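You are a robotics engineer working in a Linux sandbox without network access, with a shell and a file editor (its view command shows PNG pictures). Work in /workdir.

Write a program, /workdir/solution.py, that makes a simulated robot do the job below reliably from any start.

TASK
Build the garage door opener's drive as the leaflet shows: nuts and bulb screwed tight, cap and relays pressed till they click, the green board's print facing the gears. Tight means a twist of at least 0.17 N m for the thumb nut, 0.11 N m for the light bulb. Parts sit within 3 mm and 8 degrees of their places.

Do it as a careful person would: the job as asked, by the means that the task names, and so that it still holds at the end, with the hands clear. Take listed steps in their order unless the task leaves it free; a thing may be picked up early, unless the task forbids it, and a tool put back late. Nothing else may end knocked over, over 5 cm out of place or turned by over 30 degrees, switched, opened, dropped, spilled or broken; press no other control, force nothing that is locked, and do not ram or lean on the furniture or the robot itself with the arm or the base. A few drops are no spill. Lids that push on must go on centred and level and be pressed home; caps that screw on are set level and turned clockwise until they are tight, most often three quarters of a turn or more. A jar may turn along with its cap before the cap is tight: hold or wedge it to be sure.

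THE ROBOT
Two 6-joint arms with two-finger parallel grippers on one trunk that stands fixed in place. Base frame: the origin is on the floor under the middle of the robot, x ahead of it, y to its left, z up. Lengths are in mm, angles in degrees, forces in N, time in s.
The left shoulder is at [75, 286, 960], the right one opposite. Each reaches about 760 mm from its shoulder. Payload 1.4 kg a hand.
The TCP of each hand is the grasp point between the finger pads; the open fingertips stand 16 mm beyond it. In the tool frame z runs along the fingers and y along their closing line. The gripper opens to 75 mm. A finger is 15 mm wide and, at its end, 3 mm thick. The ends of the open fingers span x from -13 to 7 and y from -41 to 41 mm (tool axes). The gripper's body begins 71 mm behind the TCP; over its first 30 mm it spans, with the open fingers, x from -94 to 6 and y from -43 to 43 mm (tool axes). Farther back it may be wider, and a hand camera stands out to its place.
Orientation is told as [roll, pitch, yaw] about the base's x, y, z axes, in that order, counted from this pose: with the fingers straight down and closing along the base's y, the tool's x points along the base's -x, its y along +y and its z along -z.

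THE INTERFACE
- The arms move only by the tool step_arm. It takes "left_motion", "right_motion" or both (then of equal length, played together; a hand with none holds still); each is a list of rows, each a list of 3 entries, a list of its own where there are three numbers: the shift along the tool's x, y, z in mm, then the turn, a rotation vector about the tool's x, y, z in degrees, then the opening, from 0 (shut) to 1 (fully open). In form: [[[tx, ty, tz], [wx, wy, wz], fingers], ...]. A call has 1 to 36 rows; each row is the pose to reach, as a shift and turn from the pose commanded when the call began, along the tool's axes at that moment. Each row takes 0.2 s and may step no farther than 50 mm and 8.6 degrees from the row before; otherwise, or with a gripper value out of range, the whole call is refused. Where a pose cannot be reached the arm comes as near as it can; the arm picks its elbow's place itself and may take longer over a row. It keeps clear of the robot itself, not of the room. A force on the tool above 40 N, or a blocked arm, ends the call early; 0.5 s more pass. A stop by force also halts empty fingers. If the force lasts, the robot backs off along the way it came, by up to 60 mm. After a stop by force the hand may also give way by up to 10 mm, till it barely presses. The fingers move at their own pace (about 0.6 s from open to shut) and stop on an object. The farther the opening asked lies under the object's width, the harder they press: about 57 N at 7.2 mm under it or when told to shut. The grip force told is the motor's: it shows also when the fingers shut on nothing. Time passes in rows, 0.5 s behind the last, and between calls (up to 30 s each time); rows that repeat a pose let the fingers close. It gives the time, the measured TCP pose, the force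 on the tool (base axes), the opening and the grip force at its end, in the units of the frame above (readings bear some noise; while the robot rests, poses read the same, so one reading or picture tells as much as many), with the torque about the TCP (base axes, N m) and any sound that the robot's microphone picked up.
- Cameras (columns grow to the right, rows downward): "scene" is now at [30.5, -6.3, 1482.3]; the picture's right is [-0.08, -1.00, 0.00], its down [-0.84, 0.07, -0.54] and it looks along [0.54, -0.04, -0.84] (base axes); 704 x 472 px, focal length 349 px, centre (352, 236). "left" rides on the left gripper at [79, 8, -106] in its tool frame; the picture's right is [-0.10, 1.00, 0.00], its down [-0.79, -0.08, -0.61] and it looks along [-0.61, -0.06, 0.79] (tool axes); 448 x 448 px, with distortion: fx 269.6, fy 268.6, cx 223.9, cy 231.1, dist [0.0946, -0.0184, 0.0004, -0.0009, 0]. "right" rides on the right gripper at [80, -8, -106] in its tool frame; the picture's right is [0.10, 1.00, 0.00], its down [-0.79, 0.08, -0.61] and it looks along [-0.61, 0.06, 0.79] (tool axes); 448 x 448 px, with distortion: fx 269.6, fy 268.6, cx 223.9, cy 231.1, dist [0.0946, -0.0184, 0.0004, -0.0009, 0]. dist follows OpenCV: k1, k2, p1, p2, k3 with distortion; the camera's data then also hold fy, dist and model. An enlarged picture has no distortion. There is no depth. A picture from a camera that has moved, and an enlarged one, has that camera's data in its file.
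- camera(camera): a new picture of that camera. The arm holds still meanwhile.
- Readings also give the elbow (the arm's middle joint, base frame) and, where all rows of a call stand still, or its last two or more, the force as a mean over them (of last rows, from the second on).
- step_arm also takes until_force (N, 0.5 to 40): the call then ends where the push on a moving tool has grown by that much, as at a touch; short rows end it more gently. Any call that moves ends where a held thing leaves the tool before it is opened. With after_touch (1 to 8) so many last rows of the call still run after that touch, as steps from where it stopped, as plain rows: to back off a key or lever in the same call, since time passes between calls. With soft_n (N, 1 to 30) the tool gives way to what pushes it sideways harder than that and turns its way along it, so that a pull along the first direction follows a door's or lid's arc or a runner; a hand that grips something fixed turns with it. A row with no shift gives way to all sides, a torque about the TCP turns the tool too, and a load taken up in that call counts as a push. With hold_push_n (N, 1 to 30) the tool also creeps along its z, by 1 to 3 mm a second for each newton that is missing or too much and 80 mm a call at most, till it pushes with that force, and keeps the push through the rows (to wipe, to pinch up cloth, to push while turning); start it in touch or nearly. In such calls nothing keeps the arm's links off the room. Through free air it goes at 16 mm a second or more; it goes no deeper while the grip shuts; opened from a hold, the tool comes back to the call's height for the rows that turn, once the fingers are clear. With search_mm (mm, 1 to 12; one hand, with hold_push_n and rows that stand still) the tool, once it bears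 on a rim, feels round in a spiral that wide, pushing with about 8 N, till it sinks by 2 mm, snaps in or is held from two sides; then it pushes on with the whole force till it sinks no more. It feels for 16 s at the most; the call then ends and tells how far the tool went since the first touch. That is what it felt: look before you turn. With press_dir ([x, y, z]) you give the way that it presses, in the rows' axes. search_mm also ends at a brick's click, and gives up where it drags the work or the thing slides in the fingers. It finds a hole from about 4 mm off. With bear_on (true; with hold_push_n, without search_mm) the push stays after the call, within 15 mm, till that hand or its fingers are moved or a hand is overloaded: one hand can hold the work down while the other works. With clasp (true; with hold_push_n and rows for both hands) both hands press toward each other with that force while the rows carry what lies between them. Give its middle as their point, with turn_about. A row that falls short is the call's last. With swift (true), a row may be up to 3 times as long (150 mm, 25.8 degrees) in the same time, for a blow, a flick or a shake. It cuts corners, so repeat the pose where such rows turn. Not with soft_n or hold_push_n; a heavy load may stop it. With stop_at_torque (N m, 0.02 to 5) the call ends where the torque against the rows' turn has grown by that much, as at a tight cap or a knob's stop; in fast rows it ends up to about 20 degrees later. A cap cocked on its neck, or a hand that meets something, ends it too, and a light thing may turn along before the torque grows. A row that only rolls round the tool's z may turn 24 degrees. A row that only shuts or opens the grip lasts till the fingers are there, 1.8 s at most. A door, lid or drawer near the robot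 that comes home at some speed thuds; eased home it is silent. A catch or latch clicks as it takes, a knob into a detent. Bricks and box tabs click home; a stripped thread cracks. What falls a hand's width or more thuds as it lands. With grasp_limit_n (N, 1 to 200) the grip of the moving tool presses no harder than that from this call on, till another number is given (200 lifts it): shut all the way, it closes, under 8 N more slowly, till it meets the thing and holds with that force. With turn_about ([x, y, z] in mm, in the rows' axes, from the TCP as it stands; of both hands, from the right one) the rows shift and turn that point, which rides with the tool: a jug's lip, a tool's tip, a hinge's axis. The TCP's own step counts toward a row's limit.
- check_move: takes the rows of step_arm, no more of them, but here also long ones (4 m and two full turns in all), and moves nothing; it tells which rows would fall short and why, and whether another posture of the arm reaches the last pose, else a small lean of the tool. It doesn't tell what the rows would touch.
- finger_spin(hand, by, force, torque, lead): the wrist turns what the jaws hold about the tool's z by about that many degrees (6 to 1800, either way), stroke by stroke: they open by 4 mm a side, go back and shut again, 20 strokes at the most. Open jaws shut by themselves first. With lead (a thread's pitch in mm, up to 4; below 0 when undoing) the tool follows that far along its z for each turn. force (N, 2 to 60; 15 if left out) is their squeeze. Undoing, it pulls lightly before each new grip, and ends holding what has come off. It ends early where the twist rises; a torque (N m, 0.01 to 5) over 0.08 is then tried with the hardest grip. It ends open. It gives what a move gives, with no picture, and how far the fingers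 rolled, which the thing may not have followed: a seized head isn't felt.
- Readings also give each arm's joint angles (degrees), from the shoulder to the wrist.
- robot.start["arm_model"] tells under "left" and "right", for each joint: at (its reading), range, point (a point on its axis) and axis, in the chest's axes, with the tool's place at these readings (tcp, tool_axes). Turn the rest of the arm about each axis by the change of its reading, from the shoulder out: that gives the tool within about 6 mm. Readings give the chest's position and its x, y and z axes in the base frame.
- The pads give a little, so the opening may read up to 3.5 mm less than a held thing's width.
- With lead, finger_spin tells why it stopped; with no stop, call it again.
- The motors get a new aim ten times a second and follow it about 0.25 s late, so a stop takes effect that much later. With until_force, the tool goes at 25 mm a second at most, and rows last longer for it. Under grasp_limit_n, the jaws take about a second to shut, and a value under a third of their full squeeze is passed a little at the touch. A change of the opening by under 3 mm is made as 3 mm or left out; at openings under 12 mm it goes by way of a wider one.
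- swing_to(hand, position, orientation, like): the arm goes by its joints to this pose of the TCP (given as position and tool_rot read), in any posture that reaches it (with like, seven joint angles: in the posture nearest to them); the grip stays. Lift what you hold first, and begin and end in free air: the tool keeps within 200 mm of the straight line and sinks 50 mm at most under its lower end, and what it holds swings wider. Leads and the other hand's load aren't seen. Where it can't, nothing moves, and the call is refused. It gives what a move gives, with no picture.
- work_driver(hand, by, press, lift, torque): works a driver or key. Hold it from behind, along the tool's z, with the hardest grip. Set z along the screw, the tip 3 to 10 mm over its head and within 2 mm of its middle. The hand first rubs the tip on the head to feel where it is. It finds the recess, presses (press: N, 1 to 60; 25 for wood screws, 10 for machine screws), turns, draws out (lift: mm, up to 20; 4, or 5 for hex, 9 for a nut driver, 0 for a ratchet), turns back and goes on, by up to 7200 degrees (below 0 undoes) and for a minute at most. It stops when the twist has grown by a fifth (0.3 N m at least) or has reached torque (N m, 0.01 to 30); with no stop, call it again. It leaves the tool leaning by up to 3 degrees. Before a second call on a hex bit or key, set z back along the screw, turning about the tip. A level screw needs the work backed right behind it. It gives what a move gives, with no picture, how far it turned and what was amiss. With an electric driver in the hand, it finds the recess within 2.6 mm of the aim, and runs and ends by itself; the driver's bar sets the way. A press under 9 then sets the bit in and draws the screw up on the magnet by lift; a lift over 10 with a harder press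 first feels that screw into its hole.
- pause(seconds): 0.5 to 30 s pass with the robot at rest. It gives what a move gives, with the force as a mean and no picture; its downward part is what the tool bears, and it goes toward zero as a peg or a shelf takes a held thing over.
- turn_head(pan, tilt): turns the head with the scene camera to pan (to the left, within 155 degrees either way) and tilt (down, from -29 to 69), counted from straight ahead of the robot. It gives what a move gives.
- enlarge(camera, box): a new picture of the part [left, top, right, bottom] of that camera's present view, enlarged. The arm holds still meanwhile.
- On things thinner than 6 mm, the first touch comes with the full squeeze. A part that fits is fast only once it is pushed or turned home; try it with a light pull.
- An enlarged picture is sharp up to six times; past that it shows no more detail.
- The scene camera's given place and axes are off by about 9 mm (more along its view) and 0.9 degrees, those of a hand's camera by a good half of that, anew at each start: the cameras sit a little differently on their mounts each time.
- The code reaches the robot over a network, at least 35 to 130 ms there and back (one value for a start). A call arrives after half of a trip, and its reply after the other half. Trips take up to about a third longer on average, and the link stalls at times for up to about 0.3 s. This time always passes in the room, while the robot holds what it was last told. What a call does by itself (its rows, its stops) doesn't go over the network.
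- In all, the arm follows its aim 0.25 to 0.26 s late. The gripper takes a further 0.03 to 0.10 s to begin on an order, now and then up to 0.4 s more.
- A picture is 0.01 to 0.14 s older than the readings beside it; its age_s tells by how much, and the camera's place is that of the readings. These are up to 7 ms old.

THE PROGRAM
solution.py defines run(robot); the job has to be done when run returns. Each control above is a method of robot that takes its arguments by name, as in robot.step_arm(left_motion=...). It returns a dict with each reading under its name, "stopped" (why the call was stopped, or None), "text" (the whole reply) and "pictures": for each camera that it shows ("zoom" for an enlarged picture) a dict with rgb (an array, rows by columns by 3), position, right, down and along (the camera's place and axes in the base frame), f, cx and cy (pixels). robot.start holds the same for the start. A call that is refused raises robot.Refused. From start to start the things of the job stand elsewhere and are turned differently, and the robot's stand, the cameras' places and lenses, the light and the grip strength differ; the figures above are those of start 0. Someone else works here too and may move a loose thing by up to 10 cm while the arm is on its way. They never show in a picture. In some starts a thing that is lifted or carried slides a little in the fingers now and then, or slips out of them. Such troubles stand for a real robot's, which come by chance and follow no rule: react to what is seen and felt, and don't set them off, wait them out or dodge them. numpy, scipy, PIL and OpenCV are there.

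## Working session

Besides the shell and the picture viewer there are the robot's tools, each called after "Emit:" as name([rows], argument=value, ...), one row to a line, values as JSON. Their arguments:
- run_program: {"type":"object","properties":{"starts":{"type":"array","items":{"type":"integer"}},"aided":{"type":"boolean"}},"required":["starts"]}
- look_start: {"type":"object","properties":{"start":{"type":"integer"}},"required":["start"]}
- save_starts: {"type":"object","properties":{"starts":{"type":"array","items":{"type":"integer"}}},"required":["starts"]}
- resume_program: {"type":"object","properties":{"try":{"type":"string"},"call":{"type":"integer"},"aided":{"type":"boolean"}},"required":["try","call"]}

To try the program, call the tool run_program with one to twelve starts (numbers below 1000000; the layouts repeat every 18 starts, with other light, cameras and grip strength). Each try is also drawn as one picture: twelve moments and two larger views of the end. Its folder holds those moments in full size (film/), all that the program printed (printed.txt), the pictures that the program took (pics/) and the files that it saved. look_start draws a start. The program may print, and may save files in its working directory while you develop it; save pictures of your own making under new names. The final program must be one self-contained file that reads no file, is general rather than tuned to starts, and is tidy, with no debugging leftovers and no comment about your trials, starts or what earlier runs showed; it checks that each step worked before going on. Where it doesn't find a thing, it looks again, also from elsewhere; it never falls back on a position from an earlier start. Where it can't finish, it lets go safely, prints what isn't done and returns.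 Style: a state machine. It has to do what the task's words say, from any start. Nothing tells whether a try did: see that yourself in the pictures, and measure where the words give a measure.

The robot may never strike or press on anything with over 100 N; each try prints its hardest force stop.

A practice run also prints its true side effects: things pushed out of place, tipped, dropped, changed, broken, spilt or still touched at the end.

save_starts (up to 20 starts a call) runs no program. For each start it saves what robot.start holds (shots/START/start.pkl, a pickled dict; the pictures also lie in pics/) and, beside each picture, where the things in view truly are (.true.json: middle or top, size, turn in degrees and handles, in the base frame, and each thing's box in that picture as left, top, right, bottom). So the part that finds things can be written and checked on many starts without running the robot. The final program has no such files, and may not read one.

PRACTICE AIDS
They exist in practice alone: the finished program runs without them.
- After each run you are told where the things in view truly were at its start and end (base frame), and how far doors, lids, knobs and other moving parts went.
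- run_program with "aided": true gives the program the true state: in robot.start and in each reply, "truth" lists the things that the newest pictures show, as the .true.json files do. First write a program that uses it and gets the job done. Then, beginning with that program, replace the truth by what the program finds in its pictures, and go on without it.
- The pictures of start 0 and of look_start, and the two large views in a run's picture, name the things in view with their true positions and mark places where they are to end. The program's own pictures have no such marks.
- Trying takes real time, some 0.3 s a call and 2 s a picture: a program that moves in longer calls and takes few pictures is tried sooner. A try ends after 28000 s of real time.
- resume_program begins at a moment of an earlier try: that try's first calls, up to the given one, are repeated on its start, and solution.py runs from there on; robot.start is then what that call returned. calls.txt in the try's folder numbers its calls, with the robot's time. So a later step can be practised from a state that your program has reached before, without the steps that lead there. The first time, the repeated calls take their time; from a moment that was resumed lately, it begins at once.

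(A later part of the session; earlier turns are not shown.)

```bash
cd /workdir; cat src/h_plan.py
```

```text
# ---------------------------------------------------------------------------------------------
# Planning: which hand takes a part how, whether it must change hands, and the ways between
# ---------------------------------------------------------------------------------------------
NEVER = 1e3
HOVER = 65.0          # over a part before it is taken
ABOVE_ENTRY = 22.0    # over the place where a part enters its seat
ROOMY = 20.0          # the clearance wanted on the way
HANDOVER_COST = 12.0


def slack_cost(slack):
    return np.where(slack < 2.5, NEVER, np.maximum(0, 16 - slack) ** 2 / 18)


def clearance_cost(clearance, least=-2.0):
    return np.where(clearance < least, NEVER, np.maximum(0, 8 - clearance) ** 2 / 8 + 20 * np.maximum(0, 1 - clearance))


def load_spheres(kind, X):
    """Small spheres on the skin of a part whose pose in the hand is X."""
    points = apply(X, kind.skin[::3])
    return np.c_[points, np.ones(len(points))]


class Grips:
    """All the ways to hold a kind of part. G holds the tool's poses in the part's frame, by family and spin.
    A family that comes at the part askew has a square one as its parent."""

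    def __init__(self, kind):
        families, skews = [], [(0, 0), (0, -16), (0, 16)] + ([] if kind.round else [(-16, 0), (16, 0)])
        for (azimuth, width, at, cost), lean in itertools.product(kind.grips, [*range(-170, 181, 10), 35, 45]):
            globe, parent = kind is BULB and width > 40, len(families)
            for twist, tilt in [(0, t) for t in (0, -12, 12, -24, 24, -36, 36)] if globe else skews:
                R = turns(2, azimuth + twist) @ turns(0, tilt) @ aim(0, lean)
                G = pose(R, at * EZ if np.isscalar(at) else at) @ pose(at=-GRIP_POINT)
                askew = bool(twist or tilt) and not globe
                spheres = hand_spheres(width + 3 + 6 * askew)
                if (kind.shape.distance(apply(G, spheres[:, :3])) - spheres[:, 3]).min() > 0.2:
                    families.append((G, width + 4 * askew, cost + 10 * askew + abs(tilt) / 15, lean, parent))
                elif len(families) == parent:
                    break
        G, self.width, self.cost, self.lean, self.parent = map(np.array, zip(*families))
        self.G, self.square = kind.spins @ G[:, None], self.parent == np.arange(len(G))

    def spheres(self):
        """The half open hand in the part's frame, for each square family and spin: centres and radii."""
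        hands = np.array([hand_spheres(width + 7, margin=22) for width in self.width[self.square]])
        return np.array([apply(G, hand[:, :3]) for G, hand in zip(self.G[self.square], hands)]), hands[:, None, :, 3]

    def takeover(self, held, width):
        """By family and spin, the cost of gripping the part beside a hand that has it already."""
        mine, (centres, radii), costs = hand_spheres(width + 3), self.spheres, np.full(self.G.shape[:2], NEVER)
        gaps = (scipy.spatial.distance.cdist(apply(held, mine[:, :3]), centres.reshape(-1, 3)) - mine[:, 3:]).min(0)
        costs[self.square] = clearance_cost((gaps.reshape(centres.shape[:3]) - radii).min(2), 1.0)
        return costs

    def crossing(self):
        """For each two families, the least cost of a takeover from the first to the second."""
        rows = {k: self.takeover(self.G[k, 0], self.width[k]).min(1) for k in set(self.parent)}
        return np.array([rows[k] for k in self.parent])


grips_of = functools.lru_cache(None)(Grips)


def pose_costs(world, hand, poses, spheres, lifts, skip=None):
    """What it costs to bring the tool down to each pose from so much higher up."""
    flat = poses.reshape(-1, 4, 4)
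    cost = np.zeros(len(flat))
    for lift in (0, max(lifts)):
        live = cost < NEVER
        cost[live] = np.maximum(cost[live], slack_cost(hand.linkage.slack(hand.joints(shifted(flat[live], lift * EZ)))))
    clearance = np.full(len(flat), 99.0)
    for lift in lifts:
        live = (cost < NEVER) & (clearance > -2)
        if live.any():
            clearance[live] = np.minimum(clearance[live], world.clearance(shifted(flat[live], lift * EZ), spheres, skip, 8))
    return (cost + clearance_cost(clearance)).reshape(poses.shape[:-2])


def seating(world, hand, step, G, width):
    """For tool poses in the part's frame: the cost of seating the part so, and how short it is let go."""
    poses, spheres = world.seat(step) @ G, hand_spheres(width + 6, width, margin=5)
    lifts = np.array([0, step.entry / 2, step.clear + ABOVE_ENTRY])
    shorts = [0.0] if step.click else [short for short in (0.0, 2.0, 4.0, 8.0, 12.0) if short < max(4.5, step.entry / 2)]
    costs = [pose_costs(world, hand, shifted(poses, short * EZ), spheres, np.maximum(lifts - short, 0)) + 1.2 * short
             for short in shorts]
    lean = np.arccos(np.clip(-G[..., 2, 2], -1, 1)) / DEG
    return np.min(costs, 0) + (lean / 35) ** 2 + (G[..., 2, 0] > 0.1) + 8 * (width < 5), np.take(shorts, np.argmin(costs, 0))


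def family_costs(world, hand, step):
    """For each family of grips, the least cost of seating the part with it."""
    grips = grips_of(step.kind)
    costs = np.full(len(grips.G), NEVER)
    for width in set(grips.width):
        some = (grips.width == width) & (abs(grips.lean) <= 80) & grips.square
        if some.any():
            costs[some] = seating(world, hand, step, grips.G[some], width)[0].min(1)
    return costs[grips.parent] + grips.cost


MEETINGS = np.array([pose(aim(bearing, lean, roll), (x, y, 990)) @ pose(at=-GRIP_POINT)
                     for x, y in ((400, 0), (470, 0), (380, 90), (380, -90))
                     for bearing in range(-120, 121, 20) for lean in range(-10, 111, 20) for roll in range(-100, 101, 20)])
Handover = collections.namedtuple('Handover', 'cost giving family G width')


def plan_handover(kind, giver, taker, held, width, worth):
    """Where the giver, whose pose in the part's frame is held, offers the part, and how the taker grips it.
    The worth of each family of grips is what it costs the taker to go on with it."""
    grips, best = grips_of(kind), Handover(NEVER, *[None] * 4)
    meetings = MEETINGS[giver.linkage.slack(giver.joints(MEETINGS)) > 8]
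    giving = slack_cost(np.minimum(*(giver.linkage.slack(giver.joints(meetings @ pose(at=-back * EZ))) for back in (0, 50))))
    options = grips.takeover(held, width) + worth[:, None]
    for family, spin in zip(*np.unravel_index(np.argsort(options, None)[:150], options.shape)):
        cost, G = options[family, spin], grips.G[family, spin]
        if cost >= best.cost:
            break
        taking = meetings @ inv(held) @ G
        slack = taker.linkage.slack(taker.joints(taking))
        live = slack > 3
        slack[live] = np.minimum(slack[live], taker.linkage.slack(taker.joints(taking[live] @ pose(at=-HOVER * EZ))))
        costs = cost + giving + slack_cost(slack - 3) + taking[:, 2, 2] + (meetings[:, 2, 2] + 1)
        if costs.min() < best.cost:
            best = Handover(costs.min(), meetings[np.argmin(costs)], family, G, grips.width[family])
    return best


Pick = collections.namedtuple('Pick', 'cost hand family G width gap')
NO_PICK = Pick(NEVER, *[None] * 5)


class Plan:
    """What each hand can do toward one step."""

    def __init__(self, world, hands, step):
        self.world, self.hands, self.step, self.grips = world, hands, step, grips_of(step.kind)
        self.seating = {hand: family_costs(world, hand, step) for hand in hands}
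        self.failures = {hand: np.zeros(len(self.grips.G)) for hand in hands}

    def other(self, hand):
        return self.hands[self.hands[0] is hand]

    def count_try(self, hand, family, count=1):
        """Makes grips like this one dearer."""
        grips = self.grips
        self.failures[hand] += count * ((abs(grips.lean - grips.lean[family]) < 15) & (grips.width == grips.width[family]))

    def worth(self):
        """By hand and family, the cost of getting the part seated, changing hands as often as need be."""
        worth = self.seating
        for _ in range(4):
            worth = {hand: np.minimum(self.seating[hand], self.grips.cost + HANDOVER_COST
                                      + (self.grips.crossing + worth[self.other(hand)]).min(1)) for hand in self.hands}
        return worth

    def handover(self, giver, held, width):
        taker = self.other(giver)
        return plan_handover(self.step.kind, giver, taker, held, width, self.worth[taker] + 4 * self.failures[taker])

    def picks(self, hand, thing, near):
        """For each family, the best way for this hand to take the part; where room is short, with the fingers
        opened less, or less far down."""
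        grips, best = self.grips, {}
        for width, (room, back, cost) in itertools.product(set(grips.width), ((14, 0, 0), (8, 0, 1.5), (6, 3, 6))):
            families, gap = np.flatnonzero(grips.width == width), min(max(width + room, 16), FULLY_OPEN)
            G = grips.G[families] @ pose(at=-back * EZ)
            poses = thing.X @ G
            costs = pose_costs(self.world, hand, poses, hand_spheres(gap), (0, 25, HOVER), thing) + cost
            costs += (np.arccos(np.clip(-poses[..., 2, 2], -1, 1)) / DEG / 45) ** 2 + 4 * self.failures[hand][families, None]
            costs += 0 if near is None else norm(difference(poses, near)[..., 3:]) / 15
            for family, row, ways in zip(families, costs, G):
                if row.min() < best.get(family, NO_PICK).cost:
                    best[family] = Pick(row.min(), hand, family, ways[np.argmin(row)], width, gap)
        return list(best.values())

    def pick(self, thing, hands, near=None):
        """The best way to take a part, all told. If a tool pose is given, grips that lie near it are preferred."""
        options = [option for hand in hands for option in self.picks(hand, thing, near)]
        direct = [option._replace(cost=option.cost + self.seating[option.hand][option.family]) for option in options]
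        best = min(direct + [NO_PICK], key=lambda option: option.cost)
        if best.cost > HANDOVER_COST + 6:
            for option in sorted(options, key=lambda option: option.cost + self.worth[option.hand][option.family])[:10]:
                cost = option.cost + self.grips.cost[option.family] + HANDOVER_COST
                if cost < best.cost:
                    cost += self.handover(option.hand, option.G, option.width).cost
                    best = min(best, option._replace(cost=cost), key=lambda option: option.cost)
        return best


def viewpoint(world, hand, thing, earlier):
    """The cost and the tool's pose of a close look at a part's side and face, unlike the earlier views."""
    kind, middle = thing.kind, thing.middle
    outward, size = heading(middle - hand.linkage.base), max(kind.height, kind.width)
    turn, lean, far = np.array(list(itertools.product(range(-90, 91, 15), range(0, 61, 10), (0, 30, 70)))).T
    poses = pose(aim(outward + turn, lean), middle) @ pose(at=-np.outer(45 + size / 2 + far, EZ) - 42 * EX)
    eyes = (poses @ hand.mount)[:, :3, 3]
    costs = pose_costs(world, hand, poses, hand_spheres(FULLY_OPEN) + (0, 0, 0, 8), (0, 20)) + far / 25 + abs(turn) / 90
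    costs += 25 * (abs(unit(eyes - middle) @ thing.X[:3, :3] @ kind.face) - 0.7) ** 2
    for view in earlier:
        costs += np.maximum(0, 40 - angle(eyes - middle, view.T[:3, 3] - middle)) / 3
    skin, others = apply(thing.X, kind.skin[::4]), world.things(thing)
    others = [(other.shape, inv(other.X)) for other in others if other.distance(middle[None], 0)[0] < 120]
    best = np.argsort(costs)[:60]
    for k in best:
        hidden = [shape.hides(apply(back, skin), apply(back, eyes[k]), -1.0) for shape, back in others]
        costs[k] += 12 * np.any(hidden, 0).mean()
    k = best[np.argmin(costs[best])]
    return costs[k], poses[k]


def lookouts(world, hands):
    """Hands with tool poses from which their cameras overlook the trays and the chassis, from several sides."""
    lean, far = np.array(list(itertools.product(range(0, 51, 10), (190, 160, 130)))).T
    spheres = hand_spheres(FULLY_OPEN) + (0, 0, 0, ROOMY)
    for turns_tried, hand in itertools.product(((-45, 45), (0,)), hands):
        for thing, turn in itertools.product((world.trays[hand.side], world.chassis), turns_tried):
            R = aim(heading(thing.middle - hand.linkage.base) + turn, lean)
            poses = pose(R, thing.X[:3, 3]) @ pose(at=np.outer(far, (0.33, 0, -0.94)) - 50 * EX)
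            costs = pose_costs(world, hand, poses, spheres, (0,)) + lean / 10 - far / 30
            if costs.min() < NEVER / 2:
                yield hand, poses[np.argmin(costs)]


def resting_place(world, hand):
    """The tool's pose that puts the held part down on a free spot of a tray, as steadily as can be."""
    kind = hand.held.kind
    grid = [(x, y, TRAY_TOP) for x in range(-75, 76, 25) for y in range(-75, 76, 25)]
    spots = np.concatenate([apply(tray.X, grid) for tray in world.trays.values()])
    rings = [np.c_[radius * AROUND + 6 * EZ, np.zeros(8)] for radius in range(5, 66, 10)]
    room = np.cumprod([world.clearance(pose(at=spots), ring) > 5 for ring in rings], 0).sum(0)
    crowding = 3 * np.maximum(0, max(kind.width, kind.height) / 20 + 3 - room) + abs(norm(spots - hand.linkage.base) - 480) / 30
    R = aim(*np.array(list(itertools.product(range(-90, 91, 30), range(-30, 81, 5), range(-45, 46, 15)))).T)
    X = pose(R) @ hand.held.X
    ups = np.concatenate([(rest @ kind.spins[:, :3, :3])[:, 2] for rest in kind.rests])
    unsteady = np.arccos(np.minimum((X[:, 2, :3] @ ups.T).max(1), 1)) / DEG / 2 + 2 * (R[:, 2, 2] - X[:, 2, 2])
    foot = np.c_[apply(X, kind.middle[None])[:, 0, :2], apply(X, kind.skin)[..., 2].min(1)]
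    best = np.argsort(crowding)[:4]
    poses = pose(R, spots[best, None] - foot)
    costs = pose_costs(world, hand, poses, hand_spheres(hand.gap + 10), (1, HOVER)) + unsteady + crowding[best, None]
    if costs.min() >= NEVER:
        raise Trouble('there is no place to put the part down')
    return poses.reshape(-1, 4, 4)[np.argmin(costs)]


Stroke = collections.namedtuple('Stroke', 'cost hand G width angles')


def plan_stroke(world, hands, step):
    """The hand and grip with which a part can be turned farthest, and the part's angles through a stroke."""
    grips, best = grips_of(step.kind), Stroke(NEVER, *[None] * 4)
    width, pitch = grips.width[0], 360 / len(step.kind.spins)
    families = np.flatnonzero(grips.square & (grips.width == width) & (grips.cost < 2) & (abs(grips.lean) <= 60))
    for hand in hands:
        poses = shifted(world.seat(step), EZ) @ grips.G[families]
        free = pose_costs(world, hand, poses, hand_spheres(width + 11), (0, step.rest + ABOVE_ENTRY)) < 4
        for family, row in zip(families, free):
            for first in np.flatnonzero(row & ~np.roll(row, 1)):
                count = min(np.argmin(np.roll(row, -first)), 10)
                cost = grips.cost[family] + abs(grips.lean[family]) / 12 - count
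                if count > 2 and cost < best.cost:
                    best = Stroke(cost, hand, grips.G[family, 0], width, pitch * (first + np.linspace(count - 1, 0, 2 * count)))
    if best.cost >= NEVER:
        raise Trouble('no hand can turn the part')
    return best


def plan_push(world, hands, part):
    """The hand and the tool's pose that have the shut fingers' tips on top of a part."""
    R = aim(*np.array(list(itertools.product(range(-90, 91, 15), range(0, 41, 5)))).T)
    poses = pose(R, part.middle + part.kind.middle) @ pose(at=-FINGERTIP)
    costs = np.array([pose_costs(world, hand, poses, hand_spheres(0, margin=10), (0, ABOVE_ENTRY), part) for hand in hands])
    costs += 20 * R[:, 2, 2]
    side, best = np.unravel_index(np.argmin(costs), costs.shape)
    if costs[side, best] > NEVER / 2:
        raise Trouble('no hand can press the part')
    return hands[side], poses[best]


def route(world, hand, T, bystander):
    """Postures that take the hand, and what it holds, up, across and down to a pose, clear of everything."""
    spheres = np.r_[hand.spheres(), load_spheres(hand.held.kind, hand.held.X)] if hand.held else hand.spheres()
    theirs = bystander.spheres()

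    def room(path):
        poses = hand.calibration.tool(path)
        points = apply(poses, spheres[:, :3]).reshape(-1, 3)
        gaps = (scipy.spatial.distance.cdist(points, apply(bystander.tool, theirs[:, :3])) - theirs[:, 3]).min(1)
        return min(world.clearance(poses, spheres, enough=ROOMY).min(), (gaps - np.tile(spheres[:, 3], len(poses))).min(), ROOMY)

    def climbs(end):
        """Ways up from one end, leaning out where the arm is short. One is roomy if it is no tighter than that end."""
        inward, foot = unit((hand.linkage.base - end[:3, 3]) * (1, 1, 0)), hand.joints(end[None])
        yield 0, ROOMY, foot
        for rise in (20, 45, 90, 150):
            top = shifted(end, np.clip(world.table + 120 + rise - end[2, 3], rise / 5, rise) * EZ)
            tops = np.array([nudged(top, k * np.r_[7 * inward, 2.5 * cross(EZ, inward)]) for k in range(18)])
            path = hand.line(tops[np.argmax(hand.linkage.slack(hand.joints(tops)) > 0)], end)
            if hand.linkage.slack(path[-1]) > 0 and np.isfinite(path).all():
                yield rise, ROOMY if room(path) > room(foot) - 2 else room(path), np.r_[foot, path]

    if not np.isfinite(hand.joints(T)).all():
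        raise Trouble(f'the {hand.side} arm cannot reach that far')
    best, best_room = None, 4.0
    for up, down in sorted(itertools.product(climbs(hand.tool), climbs(T)), key=lambda ways: ways[0][0] + ways[1][0]):
        if min(up[1], down[1]) > best_room:
            across = np.linspace(up[2][-1], down[2][-1], 60)
            least = min(up[1], down[1], room(across))
            if least > best_room:
                best, best_room = np.r_[up[2], across, down[2][::-1]], least
    if best is None:
        raise Trouble(f'the {hand.side} hand finds no free way')
    return best
```

```bash
cd /workdir; cat src/e_arm.py; cat dev/ld.py; cat dev/lc.sh dev/tr.sh; cat dev/sub.py
```

```text
# ---------------------------------------------------------------------------------------------
# Arms: geometry, what the pictures teach about the hand's true place, and soft, sticky joints
# ---------------------------------------------------------------------------------------------
JOINTS = [0, 1, 3, 4, 5, 6]                                   # of the seven readings
STRAIGHT = np.array([0, 0, 0, 0, 90, 0])
LEAST_BEND = 17.0                                             # with a straighter elbow, friction reads as a great force
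STIFFNESS = np.array([80.0, 80, 80, 18, 14, 8]) * DEG         # N m for each degree
FRICTION = np.array([0.25, 0.72, 0.25, 0.25, 0.2, 0.25])      # degrees by which a moving joint trails


class Linkage:
    """Where an arm's joint readings put its tool, and the other way round. Works on arrays."""

    def __init__(self, start, side):
        model = start['arm_model'][side]
        chest = pose(np.array(start['chest axes']).T, start['chest position'])
        self.mirror = np.where([1, 0, 0, 0, 1, 1], -np.sign(model['axis'][0][2]), 1)
        point, q = apply(chest, model['point']), self.angles(model['at'])
        self.limits = np.sort([self.angles(ends) for ends in np.transpose(model['range'])], 0)
        self.base = np.r_[point[0, :2], point[1, 2]]
        self.shoulder = norm(point[1] - self.base)
        self.upper, self.fore = norm(point[3] - point[1]), norm(point[4] - point[3])
        self.kink = q[1] + q[2] - angle(point[4] - point[3], EZ)
        self.wrist = (point[5] - point[4]) @ turns(2, -q[0]) @ turns(1, q[1:4].sum()) @ EZ
        self.tcp = apply(inv(self.hub(q)), apply(chest, model['tcp']))

    def angles(self, readings):
        """The six joint angles, counted the same way round on both arms."""
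        return (np.array(readings)[JOINTS] - STRAIGHT) * self.mirror + STRAIGHT

    def joint_places(self, q):
        """The shoulder, the elbow and the two wrist joints."""
        pitch = np.cumsum(q[..., 1:4], -1) - (0, self.kink, 0)
        links = np.array([self.upper, self.fore, self.wrist])
        zero = np.zeros_like(q[..., :1])
        out = self.shoulder + np.cumsum(np.concatenate([zero, links * np.sin(pitch * DEG)], -1), -1)
        up = np.cumsum(np.concatenate([zero, links * np.cos(pitch * DEG)], -1), -1)
        return self.base + np.stack([out * np.cos(q[..., :1] * DEG), -out * np.sin(q[..., :1] * DEG), up], -1)

    def hub(self, q):
        R = turns(2, -q[..., 0]) @ turns(1, q[..., 1:4].sum(-1) - 180) @ turns(0, q[..., 4] - 90)
        return pose(R @ turns(2, q[..., 5]) @ FINGERS_DOWN, self.joint_places(q)[..., 3, :])

    def forward(self, q):
        return self.hub(q) @ pose(at=self.tcp)

    def inverse(self, T):
        """The joint angles for tool poses. The elbow stays a little bent; far out of reach it is not a number."""
        hub = (T @ pose(at=-self.tcp))[..., :3, 3] - self.base
        bearing = heading(hub)
        M = turns(2, -bearing) @ T[..., :3, :3] @ FINGERS_DOWN
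        pitch = 180 + np.arctan2(M[..., 0, 2], M[..., 2, 2]) / DEG
        out = norm(hub[..., :2]) - self.shoulder - self.wrist * np.sin(pitch * DEG)
        up = hub[..., 2] - self.wrist * np.cos(pitch * DEG)
        cosine = (out ** 2 + up ** 2 - self.upper ** 2 - self.fore ** 2) / (2 * self.upper * self.fore)
        bend = np.arccos(np.where(abs(cosine) < 1.1, np.clip(cosine, -1, np.cos(LEAST_BEND * DEG)), np.nan))
        lift = np.arctan2(out, up) - np.arctan2(self.fore * np.sin(bend), self.upper + self.fore * np.cos(bend))
        lift, elbow = lift / DEG, bend / DEG + self.kink
        return np.stack([-bearing, lift, elbow, pitch - lift - elbow, 90 - np.arcsin(M[..., 1, 2].clip(-1, 1)) / DEG,
                         np.arctan2(M[..., 1, 0], M[..., 1, 1]) / DEG], -1)

    def slack(self, q):
        """How many degrees a posture is from a joint's end, a straight or folded elbow, or a folded wrist."""
        low, high = self.limits + [(0, 0, self.kink + LEAST_BEND + 2, 0, 10, 0), (0, 0, -24, 0, -10, 0)]
        return np.nan_to_num(np.minimum(q - low, high - q).min(-1), nan=-99)

    def jacobian(self, q):
        """The tool's nudge for a degree of each joint, in columns."""
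        return difference(self.forward(q + 0.01 * np.eye(6)), self.forward(q)).T / 0.01


class Calibration:
    """Where the fingers truly are: joint offsets, a nudge of the base and one of the tool, fitted to sightings,
    and what is left over near the newest one."""
    DOUBT = np.r_[1.5, 1.5, 1.5, 3, 3, 3, 12, 12, 12, 1, 1, 4, 4, 4, 1, 1, 1]
    NOISE = spread(1.2, 0.3)
    PIVOT = np.array([500.0, 0, 800])

    def __init__(self, linkage):
        self.linkage = linkage
        self.errors = np.zeros(len(self.DOUBT))
        self.sightings = []
        self.near, self.rest = np.zeros(6), np.zeros(6)

    def nudges(self, errors):
        return turned(pose(at=errors[6:9]), np.r_[errors[9:11], 0], self.PIVOT), pose(rot(errors[14:]), errors[11:14])

    def modelled(self, q, errors):
        base, tool = self.nudges(errors)
        return base @ self.linkage.forward(q + errors[:6]) @ tool

    def leftover(self, q):
        return self.rest * np.exp(-0.5 * (norm(q - self.near)[..., None] / 30) ** 2)

    def tool(self, q):
        return self.modelled(q + self.leftover(q), self.errors)

    def modelled_joints(self, T):
        base, tool = self.nudges(self.errors)
        return self.linkage.inverse(inv(base) @ T @ inv(tool)) - self.errors[:6]

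    def joints(self, T):
        q = self.modelled_joints(T)
        return q - self.leftover(q)

    def learn(self, q, T, information):
        """Takes in that the tool was seen at T while the joints read q."""
        weight = information - information @ np.linalg.solve(information + self.NOISE, information)
        self.sightings = [s for s in self.sightings if norm(s[0] - q) > 8][-60:] + [(q, T, weight)]
        Q, seen, W = map(np.array, zip(*self.sightings))
        for _ in range(3):
            here = self.modelled(Q, self.errors)
            miss = difference(seen, here)
            trials = self.errors + 0.01 * np.eye(len(self.errors))
            J = np.stack([difference(self.modelled(Q, trial), here) for trial in trials], -1) / 0.01
            trust = 1 / (1 + np.einsum('ni,nij,nj->n', miss, W, miss) / 30)
            JW = np.swapaxes(J, 1, 2) @ W * (trust / trust.max())[:, None, None]
            self.errors += np.linalg.solve((JW @ J).sum(0) + np.diag(self.DOUBT ** -2),
                                           (JW @ miss[..., None]).sum(0)[:, 0] - self.errors / self.DOUBT ** 2)
        here = self.modelled(q, self.errors)
        local = np.linalg.solve(information + self.NOISE, information @ difference(T, here))
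        self.near, self.rest = q, np.nan_to_num(self.modelled_joints(nudged(here, local)) - q)
import os,sys
os.makedirs('/tmp/w',exist_ok=True); sys.path.insert(0,'/workdir/dev'); os.chdir('/tmp/w')
from prog import *
from mont import mont
class _R:
    start=None; Refused=RuntimeError
def state(run,call):
    job,st=load_state(Counted(_R()),f'/workdir/runs/{run}/st/{call}.pkl'); return job
def dbgp(run,n): return pickle.load(open(f'/workdir/runs/{run}/dbg/{n:03d}.pkl','rb'))
import builtins,json
from PIL import Image
def pic_of(run,n,steady=False):
    r=f'/workdir/runs/{run}'; d=dbgp(run,n); calls=[int(l.split()[0]) for l in open(r+'/calls.txt') if 'enlarge' in l]; P=sorted(glob.glob(r+'/pics/*_zoom.png'),key=lambda p:int(os.path.basename(p).split('_')[0]))
    f=dict(zip(calls[::-1],P[::-1]))[d['pic']]; p=json.load(open(f[:-4]+'.json')); p['rgb']=np.array(Image.open(f).convert('RGB')); v=View(p,steady); v.T=d['T']; return d,v
def crop(v,P,mm,size=350,gamma=1.0,items=()):
    uv=v.project(P[None])[0]; r=mm*v.scale(P); k=size/(2*r)
    M=np.array([[k,0,-(uv[0]-r)*k],[0,k,-(uv[1]-r)*k]]); im=np.uint8(255*(cv2.warpAffine(v.rgb,M,(size,size),flags=cv2.INTER_CUBIC)/255)**gamma)
    for sh,X in items:
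        for u in seen_edges(sh,X,v,most=5000)[1]: cv2.circle(im,tuple(np.rint((M@np.r_[u,1])*8).astype(int)),6,(255,0,255),-1,cv2.LINE_AA,3)
    return im
def sheet(ims,cols,f='/tmp/m.png'):
    ims=list(ims)+[0*ims[0]]*(-len(ims)%cols); cv2.imwrite(f,np.vstack([np.hstack(ims[i:i+cols]) for i in range(0,len(ims),cols)])[...,::-1])
def label(im,t): cv2.putText(im,t,(3,14),0,.45,(255,255,0),1); return im
print=builtins.print
#!/bin/bash
# lc.sh run fromcall tocall : compact log excerpt by call number
grep -vE 'TEXT stops so far: [0-9]*(, the hardest at [0-9]+ N)?$' /workdir/runs/$1/log.txt | awk -v a=$2 -v b=$3 '/^[A-Z_]+ .*call=/{split($(NF-1),x,"=");c=x[2]+0} c>=a&&c<=b' | sed -E 's/ cpu=.*//; s/^([A-Z_]+) .* t=[0-9]+ call=/\1@/; s/ entry [0-9.]+//; s/(bearings . [0-9.]+ [0-9]+) \[([^ ]+ [^ ]+ [^ ]+).*/\1 [\2]/; s/ \[0.00 0.00 0.00\]//; s/^ +//; s/^(stroke [0-9.]+ \[[^]]*\]).*/\1/; s/TEXT stops so far[^\/]*\/ //; s/; the commanded pose.*//' | cut -c1-130 | awk '/^[A-Z_]+@/{printf "\n%s ",$0;next}{printf "| %s ",$0}'; echo
#!/bin/bash
cd /workdir/runs; for r in "$@"; do echo "== $r"; awk '/^[A-Z_]+ .*call=/{c=$1"@"substr($(NF-1),6)} /!!/{$1="";print c,$0} /thud|crack/{print c,"THUD"}' $r/log.txt | sed -E 's/stopped: stopped in row [0-9]+ \([a-z ]+\)//; s/; the commanded.*//' | cut -c1-115 | grep -v "not done\|is built"; done
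def sub(f,a,b):
    f='/workdir/src/'+f; s=open(f).read(); assert s.count(a)==1,(f,s.count(a),a); open(f,'w').write(s.replace(a,b))
def between(f,a,b,new):
    f='/workdir/src/'+f; s=open(f).read(); assert s.count(a)==1,(f,s.count(a),a); i=s.index(a); j=s.index(b,i) if b else len(s); open(f,'w').write(s[:i]+new+s[j:])
```

```bash
cd /workdir; cat src/f_world.py
```

```text
# ---------------------------------------------------------------------------------------------
# The bench as the scene camera shows it
# ---------------------------------------------------------------------------------------------
GREYS = ('light', 'dark')
ALONG_BENCH = spread((15, 15, 0.02), (0.005, 0.005, 3))
AROUND = np.array([level(bearing) for bearing in range(0, 360, 45)])


class Trouble(Exception):
    """A step did not work out as it should."""


class Thing:
    def __init__(self, shape, X, kind=None):
        self.shape, self.X, self.kind = shape, X, kind
        skin = np.concatenate(list(shape.hulls()))
        self.bounds = np.array([skin.min(0) - 3, skin.max(0) + 3])

    @property
    def middle(self):
        return apply(self.X, self.bounds.mean(0))

    def distance(self, points, beyond):
        """The points' distances, worked out exactly only where they may be under beyond."""
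        local = apply(inv(self.X), points)
        found = np.maximum(self.bounds[0] - local, local - self.bounds[1]).max(1)
        near = np.flatnonzero(found < beyond)
        for batch in np.array_split(near, len(near) // 4000 + 1):
            found[batch] = self.shape.distance(local[batch])
        return found


def levelled(X, z):
    """A pose set upright on the level z."""
    return pose(turns(2, heading(X[:3, 0])), (X[0, 3], X[1, 3], z))


def zoom_box(uv, size):
    """The box of a picture's shape and within it that holds these pixels."""
    width = np.clip((np.ptp(uv, axis=0) / size).max(), 1 / 6, 1) * size
    low = np.clip((uv.min(0) + uv.max(0) - width) / 2, 0, size - width)
    return [int(round(value)) for value in np.r_[low, low + width]]


class World:
    HEAD_POSES = [(0, 57), (8, 52), (-8, 62)]
    BENCH = ((330, -480), (700, 480))
    ZONES = dict(left=((290, -20), (740, 620)), right=((290, -620), (770, 30)))

    def __init__(self, robot):
        self.robot = robot
        self.table = 740.0
        self.chassis = self.leaflet = self.camera = self.wood = None
        self.correction = np.eye(4)
        self.trays, self.holders, self.placed, self.clutter, self.loose = {}, {}, {}, [], []
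        self.views, self.changes, self.mistakes = [], [], []

    def fixtures(self):
        things = [self.chassis, self.leaflet, *self.trays.values(), *self.holders.values(), *self.clutter,
                  *self.placed.values()]
        return [thing for thing in things if thing]

    def things(self, skip=None):
        return [thing for thing in self.fixtures() + self.loose if thing is not skip]

    def seat(self, step):
        return self.chassis.X @ step.seat

    def in_the_way(self, view, point, skip=None):
        """The things that may hide what is around a point, as shapes with poses."""
        line = point - np.outer(np.arange(0, 200, 20), unit(point - view.T[:3, 3]))
        return [(thing.shape, thing.X) for thing in self.things(skip)
                if thing not in [*self.trays.values(), *self.clutter] and thing.distance(line, 0).min() < 60]

    def clearance(self, poses, spheres, skip=None, enough=20):
        """For each pose, how far the spheres that ride on it stay from everything."""
        points = apply(poses, spheres[:, :3]).reshape(-1, 3)
        radii = np.tile(spheres[:, 3], len(poses))
        found = points[:, 2] - self.table
        for thing in self.things(skip):
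            found = np.minimum(found, thing.distance(points, radii + enough))
        return (found - radii).reshape(len(poses), len(spheres)).min(1)

    # The scene camera

    def turn_head(self, pan, tilt):
        self.robot.turn_head(pan=pan, tilt=tilt)
        self.camera = View(self.robot.camera(camera='scene')['pictures']['scene'])
        self.correction = np.eye(4)

    def look(self, points):
        """An enlarged picture that holds these points."""
        uv = self.camera.project(apply(inv(self.correction), points))
        box = zoom_box(uv, np.array(self.camera.free.shape[::-1]))
        view = View(self.robot.enlarge(camera='scene', box=box)['pictures']['zoom'], wood=self.wood)
        view.T = self.correction @ view.T
        return view

    def look_at(self, point, radius):
        return self.look(point + radius * np.r_[np.eye(3), -np.eye(3)])

    def look_over(self, low, high):
        return self.look(np.array(list(itertools.product(*zip(low, high), (self.table, self.table + 90)))))

    # The fixtures

    def find_chassis(self, overview):
        grey = overview.colours()
        ground = overview.on_level(overview.pixels(), self.table + 20)
        grey = (grey['light'] | grey['dark']) & (abs(ground[..., 0] - 490) < 170) & (abs(ground[..., 1]) < 380)
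        for _, uv in peaks(grey, 200 * overview.scale(np.array([500, 0, self.table])), 3):
            at = overview.on_level(uv, self.table + 20) - 20 * EZ
            view = self.look_at(at + 20 * EZ, 165)
            poses = [pose(R, at) for R in turns(2, np.arange(0, 360, 8))]
            match = search(CHASSIS, poses, view, spread(25, (2, 2, 6)), 60 * view.scale(at))[0]
            if match.score > 0.4:
                return self.refit_chassis(match.X, self.look_at_chassis(match.X), spread(15, 3))
        return None

    def look_at_chassis(self, X):
        return self.look(apply(X, list(itertools.product((-135, 135), (-95, 95), (0, 80)))))

    def refit_chassis(self, X, view, stiffness=ALONG_BENCH, others=()):
        others = [*others, *((thing.shape, thing.X) for thing in self.placed.values())]
        match = search(CHASSIS, [X], view, stiffness, 12, others)[0]
        match = fit(CHASSIS, match.X, [view], match.X, stiffness, (5, 3, 3), others)
        debug('chassis', match.score, match.count, difference(match.X, X))
        return match.X if match.score > 0.5 else None

    def follow_chassis(self):
        """Makes sure of where the chassis stands, and moves what is built into it along."""
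        X = self.refit_chassis(self.chassis.X, self.look_at_chassis(self.chassis.X))
        if X is None:
            X = self.find_chassis(self.look_over(*self.BENCH))
            X = X if X is None else self.refit_chassis(levelled(X, self.table), self.look_at_chassis(X))
        if X is None:
            raise Trouble('the chassis is not to be seen')
        move = levelled(X, self.table) @ inv(self.chassis.X)
        if self.moved(X) > 1.5:
            for thing in (self.chassis, *self.placed.values()):
                thing.X = move @ thing.X

    def moved(self, X):
        """How far the chassis, if it is seen at X, has moved."""
        return norm(difference(levelled(X, self.table), self.chassis.X) * (1, 1, 1, 2, 2, 2))

    def level_on(self, X):
        """Sets the camera's pose right, given that the chassis, seen at X, stands level."""
        self.table = X[2, 3]
        self.chassis = Thing(CHASSIS, levelled(X, self.table))
        self.correction = self.chassis.X @ inv(X) @ self.correction

    def find_leaflet(self):
        view = self.look(np.array([(680, -380, self.table), (680, 380, self.table), (950, 0, self.table + 290)]))
        poses = [pose(turns(2, yaw) @ LEAFLET_LEAN, (700, y, self.table)) for yaw in (-94, -88, -82) for y in (-90, 0, 90)]
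        stiffness = spread((40, 40, 3), (3, 3, 5))
        match = polished(LEAFLET, search(LEAFLET, poses, view, stiffness, 70)[0], view, stiffness, 10 * AROUND)
        self.leaflet = Thing(LEAFLET, match.X) if match.score > 0.4 else None

    def find_tray(self, side, view):
        whole = tray_shape(side)
        outward = EY if side == 'left' else -EY
        poses = [pose(turns(2, yaw), self.chassis.X[:3, 3] + ahead * EX + aside * outward)
                 for yaw in np.arange(-99, -80, 3) for ahead in (-45, 45) for aside in (260, 350)]
        others, stiffness = [(CHASSIS, self.chassis.X)], spread((20, 20, 0.5), (0.05, 0.05, 3))
        match = search(whole, poses, view, stiffness, 55 * view.scale(poses[0][:3, 3]), others)[0]
        view = self.look(apply(match.X, list(itertools.product((-125, 125), (-135, 135), (0, 30)))))
        match = search(whole, [match.X], view, stiffness, 15, others)[0]
        match = polished(whole, match, view, stiffness, 6 * AROUND, others)
        match = fit(whole, match.X, [view], match.X, spread((5, 5, 2), (0.1, 0.1, 1)), (3, 3), others)
        if match.score > 0.3:
            X = levelled(match.X, match.X[2, 3])
            self.trays[side] = Thing(tray_shape(side, holders=False), X)
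            self.holders[side] = Thing(tray_shape(side, slab=False), X)
        return match.score > 0.3

    def bulky(self, view, mask):
        """Those patches of a mask that are far larger than any part."""
        size = int(70 * view.scale_on_level(self.table))
        discs = [cv2.getStructuringElement(cv2.MORPH_ELLIPSE, (size + more, size + more)) for more in (0, size // 6)]
        closed = cv2.morphologyEx(np.uint8(mask), cv2.MORPH_CLOSE, np.ones((3, 3)))
        return cv2.dilate(cv2.erode(closed, discs[0]), discs[1]) > 0

    def find_clutter(self):
        """Takes each bulky, coloured thing beside the trays for a heap to keep clear of."""
        view = self.look_over((300, -800), (700, 800))
        colours, ground = view.colours(), view.on_level(view.pixels(), self.table + 15)
        mask = (colours['blue'] | colours['red'] | colours['green']) & (ground[..., 0] > 280) & (ground[..., 0] < 800)
        count, labels = cv2.connectedComponents(np.uint8(self.bulky(view, mask & ~self.covered(view))))
        for label in range(1, count):
            low, high = np.percentile(ground[labels == label][:, :2], (0.5, 99.5), 0)
            heap = Shape().box((*low, 0), (*high, 50), 0).box((*low + 30, 0), (*high - 30, 130), 0)
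            self.clutter.append(Thing(heap, pose(at=self.table * EZ)))

    def find_fixtures(self):
        overview = self.look_over(*self.BENCH)
        self.wood = overview.wood = np.median(overview.tones()[..., :2], (0, 1))
        X = self.find_chassis(overview)
        if X is None:
            return False
        self.level_on(X)
        self.find_leaflet()
        self.trays, self.holders, self.clutter = {}, {}, []
        self.find_clutter()
        return all([self.find_tray(side, self.look_over(*zone)) for side, zone in self.ZONES.items()])

    # The loose parts

    def rested(self, kind, X, eye):
        """The pose slid along the line of sight until the part rests on something."""
        ray = unit(apply(X, kind.middle) - eye)
        slides = np.outer(np.arange(-60, 90, 0.75), ray)
        points = (apply(X, kind.skin) + slides[:, None]).reshape(-1, 3)
        gap = points[:, 2] - self.table
        for thing in (self.chassis, *self.trays.values()):
            gap = np.minimum(gap, thing.distance(points, 1))
        return shifted(X, slides[np.argmax(gap.reshape(len(slides), -1).min(1) < 0)])

    def review(self, afresh):
        """Looks the bench over, notes what has changed, and forgets the parts that lay there."""
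        before, self.views = self.views, [self.look_over(*zone) for zone in self.ZONES.values()]
        changes = []
        for side, old, new in zip(self.ZONES, before, self.views):
            change = new.tones() - old.tones()
            change = cv2.medianBlur(np.uint8(norm(change - np.median(change, (0, 1))) > 0.13), 3)
            changes.append((new, change))
            for thing in list(self.loose):
                inside = new.silhouette(thing.shape, thing.X) > 0
                if inside.any() and change[inside].mean() > 0.3:
                    debug('gone', thing.kind.name, change[inside].mean())
                    self.loose.remove(thing)
            tray, still = self.trays[side], spread((20, 20, 0.01), (0.01, 0.01, 5))
            then, now = (fit(tray.shape, tray.X, [view], tray.X, still) for view in (old, new))
            if now.score < 0.7 * then.score or norm(difference(now.X, then.X)) > 1.5:
                debug('tray moved', side, now.score, then.score, difference(now.X, then.X))
                self.find_tray(side, new)
        self.changes = changes if afresh else self.changes + changes

    def changed(self, view):
        """Where a picture shows places that have looked different of late."""
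        ground = view.on_level(view.pixels(), self.table + 20)
        return sum((old.sample(change, ground) for old, change in self.changes), 0 * view.free) > 0

    def covered(self, view, kind=None):
        """Where a picture shows the leaflet, clutter, a known part, or the bare chassis unless the kind stands out on it."""
        things = set(self.things()) - {self.chassis, *self.trays.values(), *self.holders.values()}
        known = sum((view.silhouette(thing.shape, thing.X, 2) for thing in things), 0 * view.free) > 0
        if kind and kind.colour not in GREYS:
            return known
        return known | (view.silhouette(CHASSIS, self.chassis.X, 2) > 0) & ~self.changed(view)

    def bare_wood(self, view):
        """The hue of the bare bench in a picture."""
        ground = view.on_level(view.pixels(), self.table)
        bare = (abs(ground[..., 0] - 520) < 260) & (abs(ground[..., 1]) < 650) & (view.free > 0)
        bare &= sum(view.silhouette(thing.shape, thing.X, 6) for thing in self.things()) == 0
        return np.median(view.tones()[bare, :2], 0) if bare.sum() > 500 else self.wood

    @staticmethod
    def judge(kind, match, view, colour, covered):
        """How well a fit agrees with the picture's edges and colours."""
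        inside = view.silhouette(kind.shape, match.X)
        rim = cv2.dilate(inside, np.ones((9, 9), np.uint8)) > cv2.dilate(inside, np.ones((3, 3), np.uint8))
        inside, colour = inside > 0, colour if kind.colour not in GREYS else colour & ~covered
        if not (inside.any() and rim.any()):
            return 0.0
        return match.score + 0.5 * (min(colour[inside].mean(), 0.8) - colour[rim].mean()) - 0.2 * covered[inside].mean()

    def identify(self, kind, view, middle):
        """The best pose for a part of this kind that shows near a point, and its merit."""
        others, eye, covered = self.in_the_way(view, middle), view.T[:3, 3], self.covered(view, kind)
        colour = view.colours()[kind.colour]
        reach = (8 + 0.4 * max(kind.height, kind.width)) * view.scale(middle)
        found = []
        for orientations, tilt, bonus in ((kind.rests, 0.1, 0.07), (kind.leans, 8, 0)):
            poses = [self.rested(kind, kind.at(R, middle), eye) for R in orientations]
            for match in kind.sightings(poses, view, spread(6, (tilt, tilt, 10)), reach, others):
                found.append((self.judge(kind, match, view, colour, covered) + bonus, match.X))
        merit, X = max(found, key=lambda entry: entry[0])
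        X = self.rested(kind, max(kind.ways(X), key=lambda way: way[2, 2]), eye)
        for seat in [self.seat(step) for step in STEPS if step.kind is kind and step not in self.placed]:
            if norm(np.subtract(*view.project(apply(np.array([X, seat]), [kind.middle])[:, 0]))) < 8 * view.scale(middle):
                X = kind.at(X[:3, :3], apply(seat, kind.middle))
        mistaken = sum(other is kind and norm(at - apply(X, kind.middle)) < 15 for other, at in self.mistakes)
        return merit - 0.12 * mistaken, X

    def unexplained(self, view):
        """Masks of the colours and of the changes on the bench, without whatever is far larger than a part."""
        masks = dict(view.colours(), changed=self.changed(view))
        ground = view.on_level(view.pixels(), self.table + 20)[..., :2]
        inside = np.any([np.all((ground > low) & (ground < np.add(high, (60, 0))), 2) for low, high in self.ZONES.values()], 0)
        inside &= ~self.bulky(view, (masks['light'] | masks['dark'] | masks['blue']) & ~masks['changed']) & (view.free > 0)
        return {name: mask & inside for name, mask in masks.items()}

    def seeds(self, kind, views, masks):
        """Points where a part of this kind may be: by a change, by its colour, and tall ones by their edges."""
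        by_change, by_colour, by_edges = [], [], []
        for view, mask in zip(views, masks):
            covered, scale = self.covered(view, kind), view.scale_on_level(self.table + 40)
            size = np.sqrt(kind.width * max(kind.height, kind.width / 3)) * scale
            height = self.table + TRAY_TOP + min(kind.height, kind.width) / 2
            for seeds, patch in ((by_change, mask['changed']), (by_colour, mask[kind.colour])):
                seeds += [(density, view.on_level(uv, height)) for density, uv in peaks(patch & ~covered, size, 6)]
            if kind.height > 60:
                grid = np.array(list(itertools.product(range(335, 770, 90), range(-585, 620, 90), [self.table])))
                poses = pose(at=grid[view.shows(view.project(grid))])
                for score, X in roughly(kind.shape, poses, view, 50 * scale):
                    if covered[view.silhouette(kind.shape, X) > 0].mean() < 0.7:
                        by_edges.append((score, apply(X, kind.middle)))
        by_change, by_colour, by_edges = (
            [point for _, point in sorted(seeds, key=lambda seed: -seed[0])] for seeds in (by_change, by_colour, by_edges))
        return by_colour[:2] + by_change[:3] + by_edges[:2] + by_colour[2:6] + by_edges[2:4]

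    def find_parts(self, wanted, views, look_at):
        """Looks for so many parts of each kind in these pictures, and more closely by the given means."""
        masks, close = [self.unexplained(view) for view in views], []
        for kind in KINDS:
            for _ in range(wanted[kind]):
                found = []
                for point in self.seeds(kind, views, masks):
                    view = next((v for v in close if v.shows(v.project(point[None]), 65 * v.scale(point))[0]), None)
                    if view is None:
                        view = look_at(point, 60)
                        close.append(view)
                    found.append(self.identify(kind, view, point))
                    if found[-1][0] > 0.9:
                        break
                merit, X = max(found, key=lambda entry: entry[0], default=(0, None))
                debug_found(kind, found)
                if merit > 0.6:
                    self.loose.append(Thing(kind.shape, X, kind))
```

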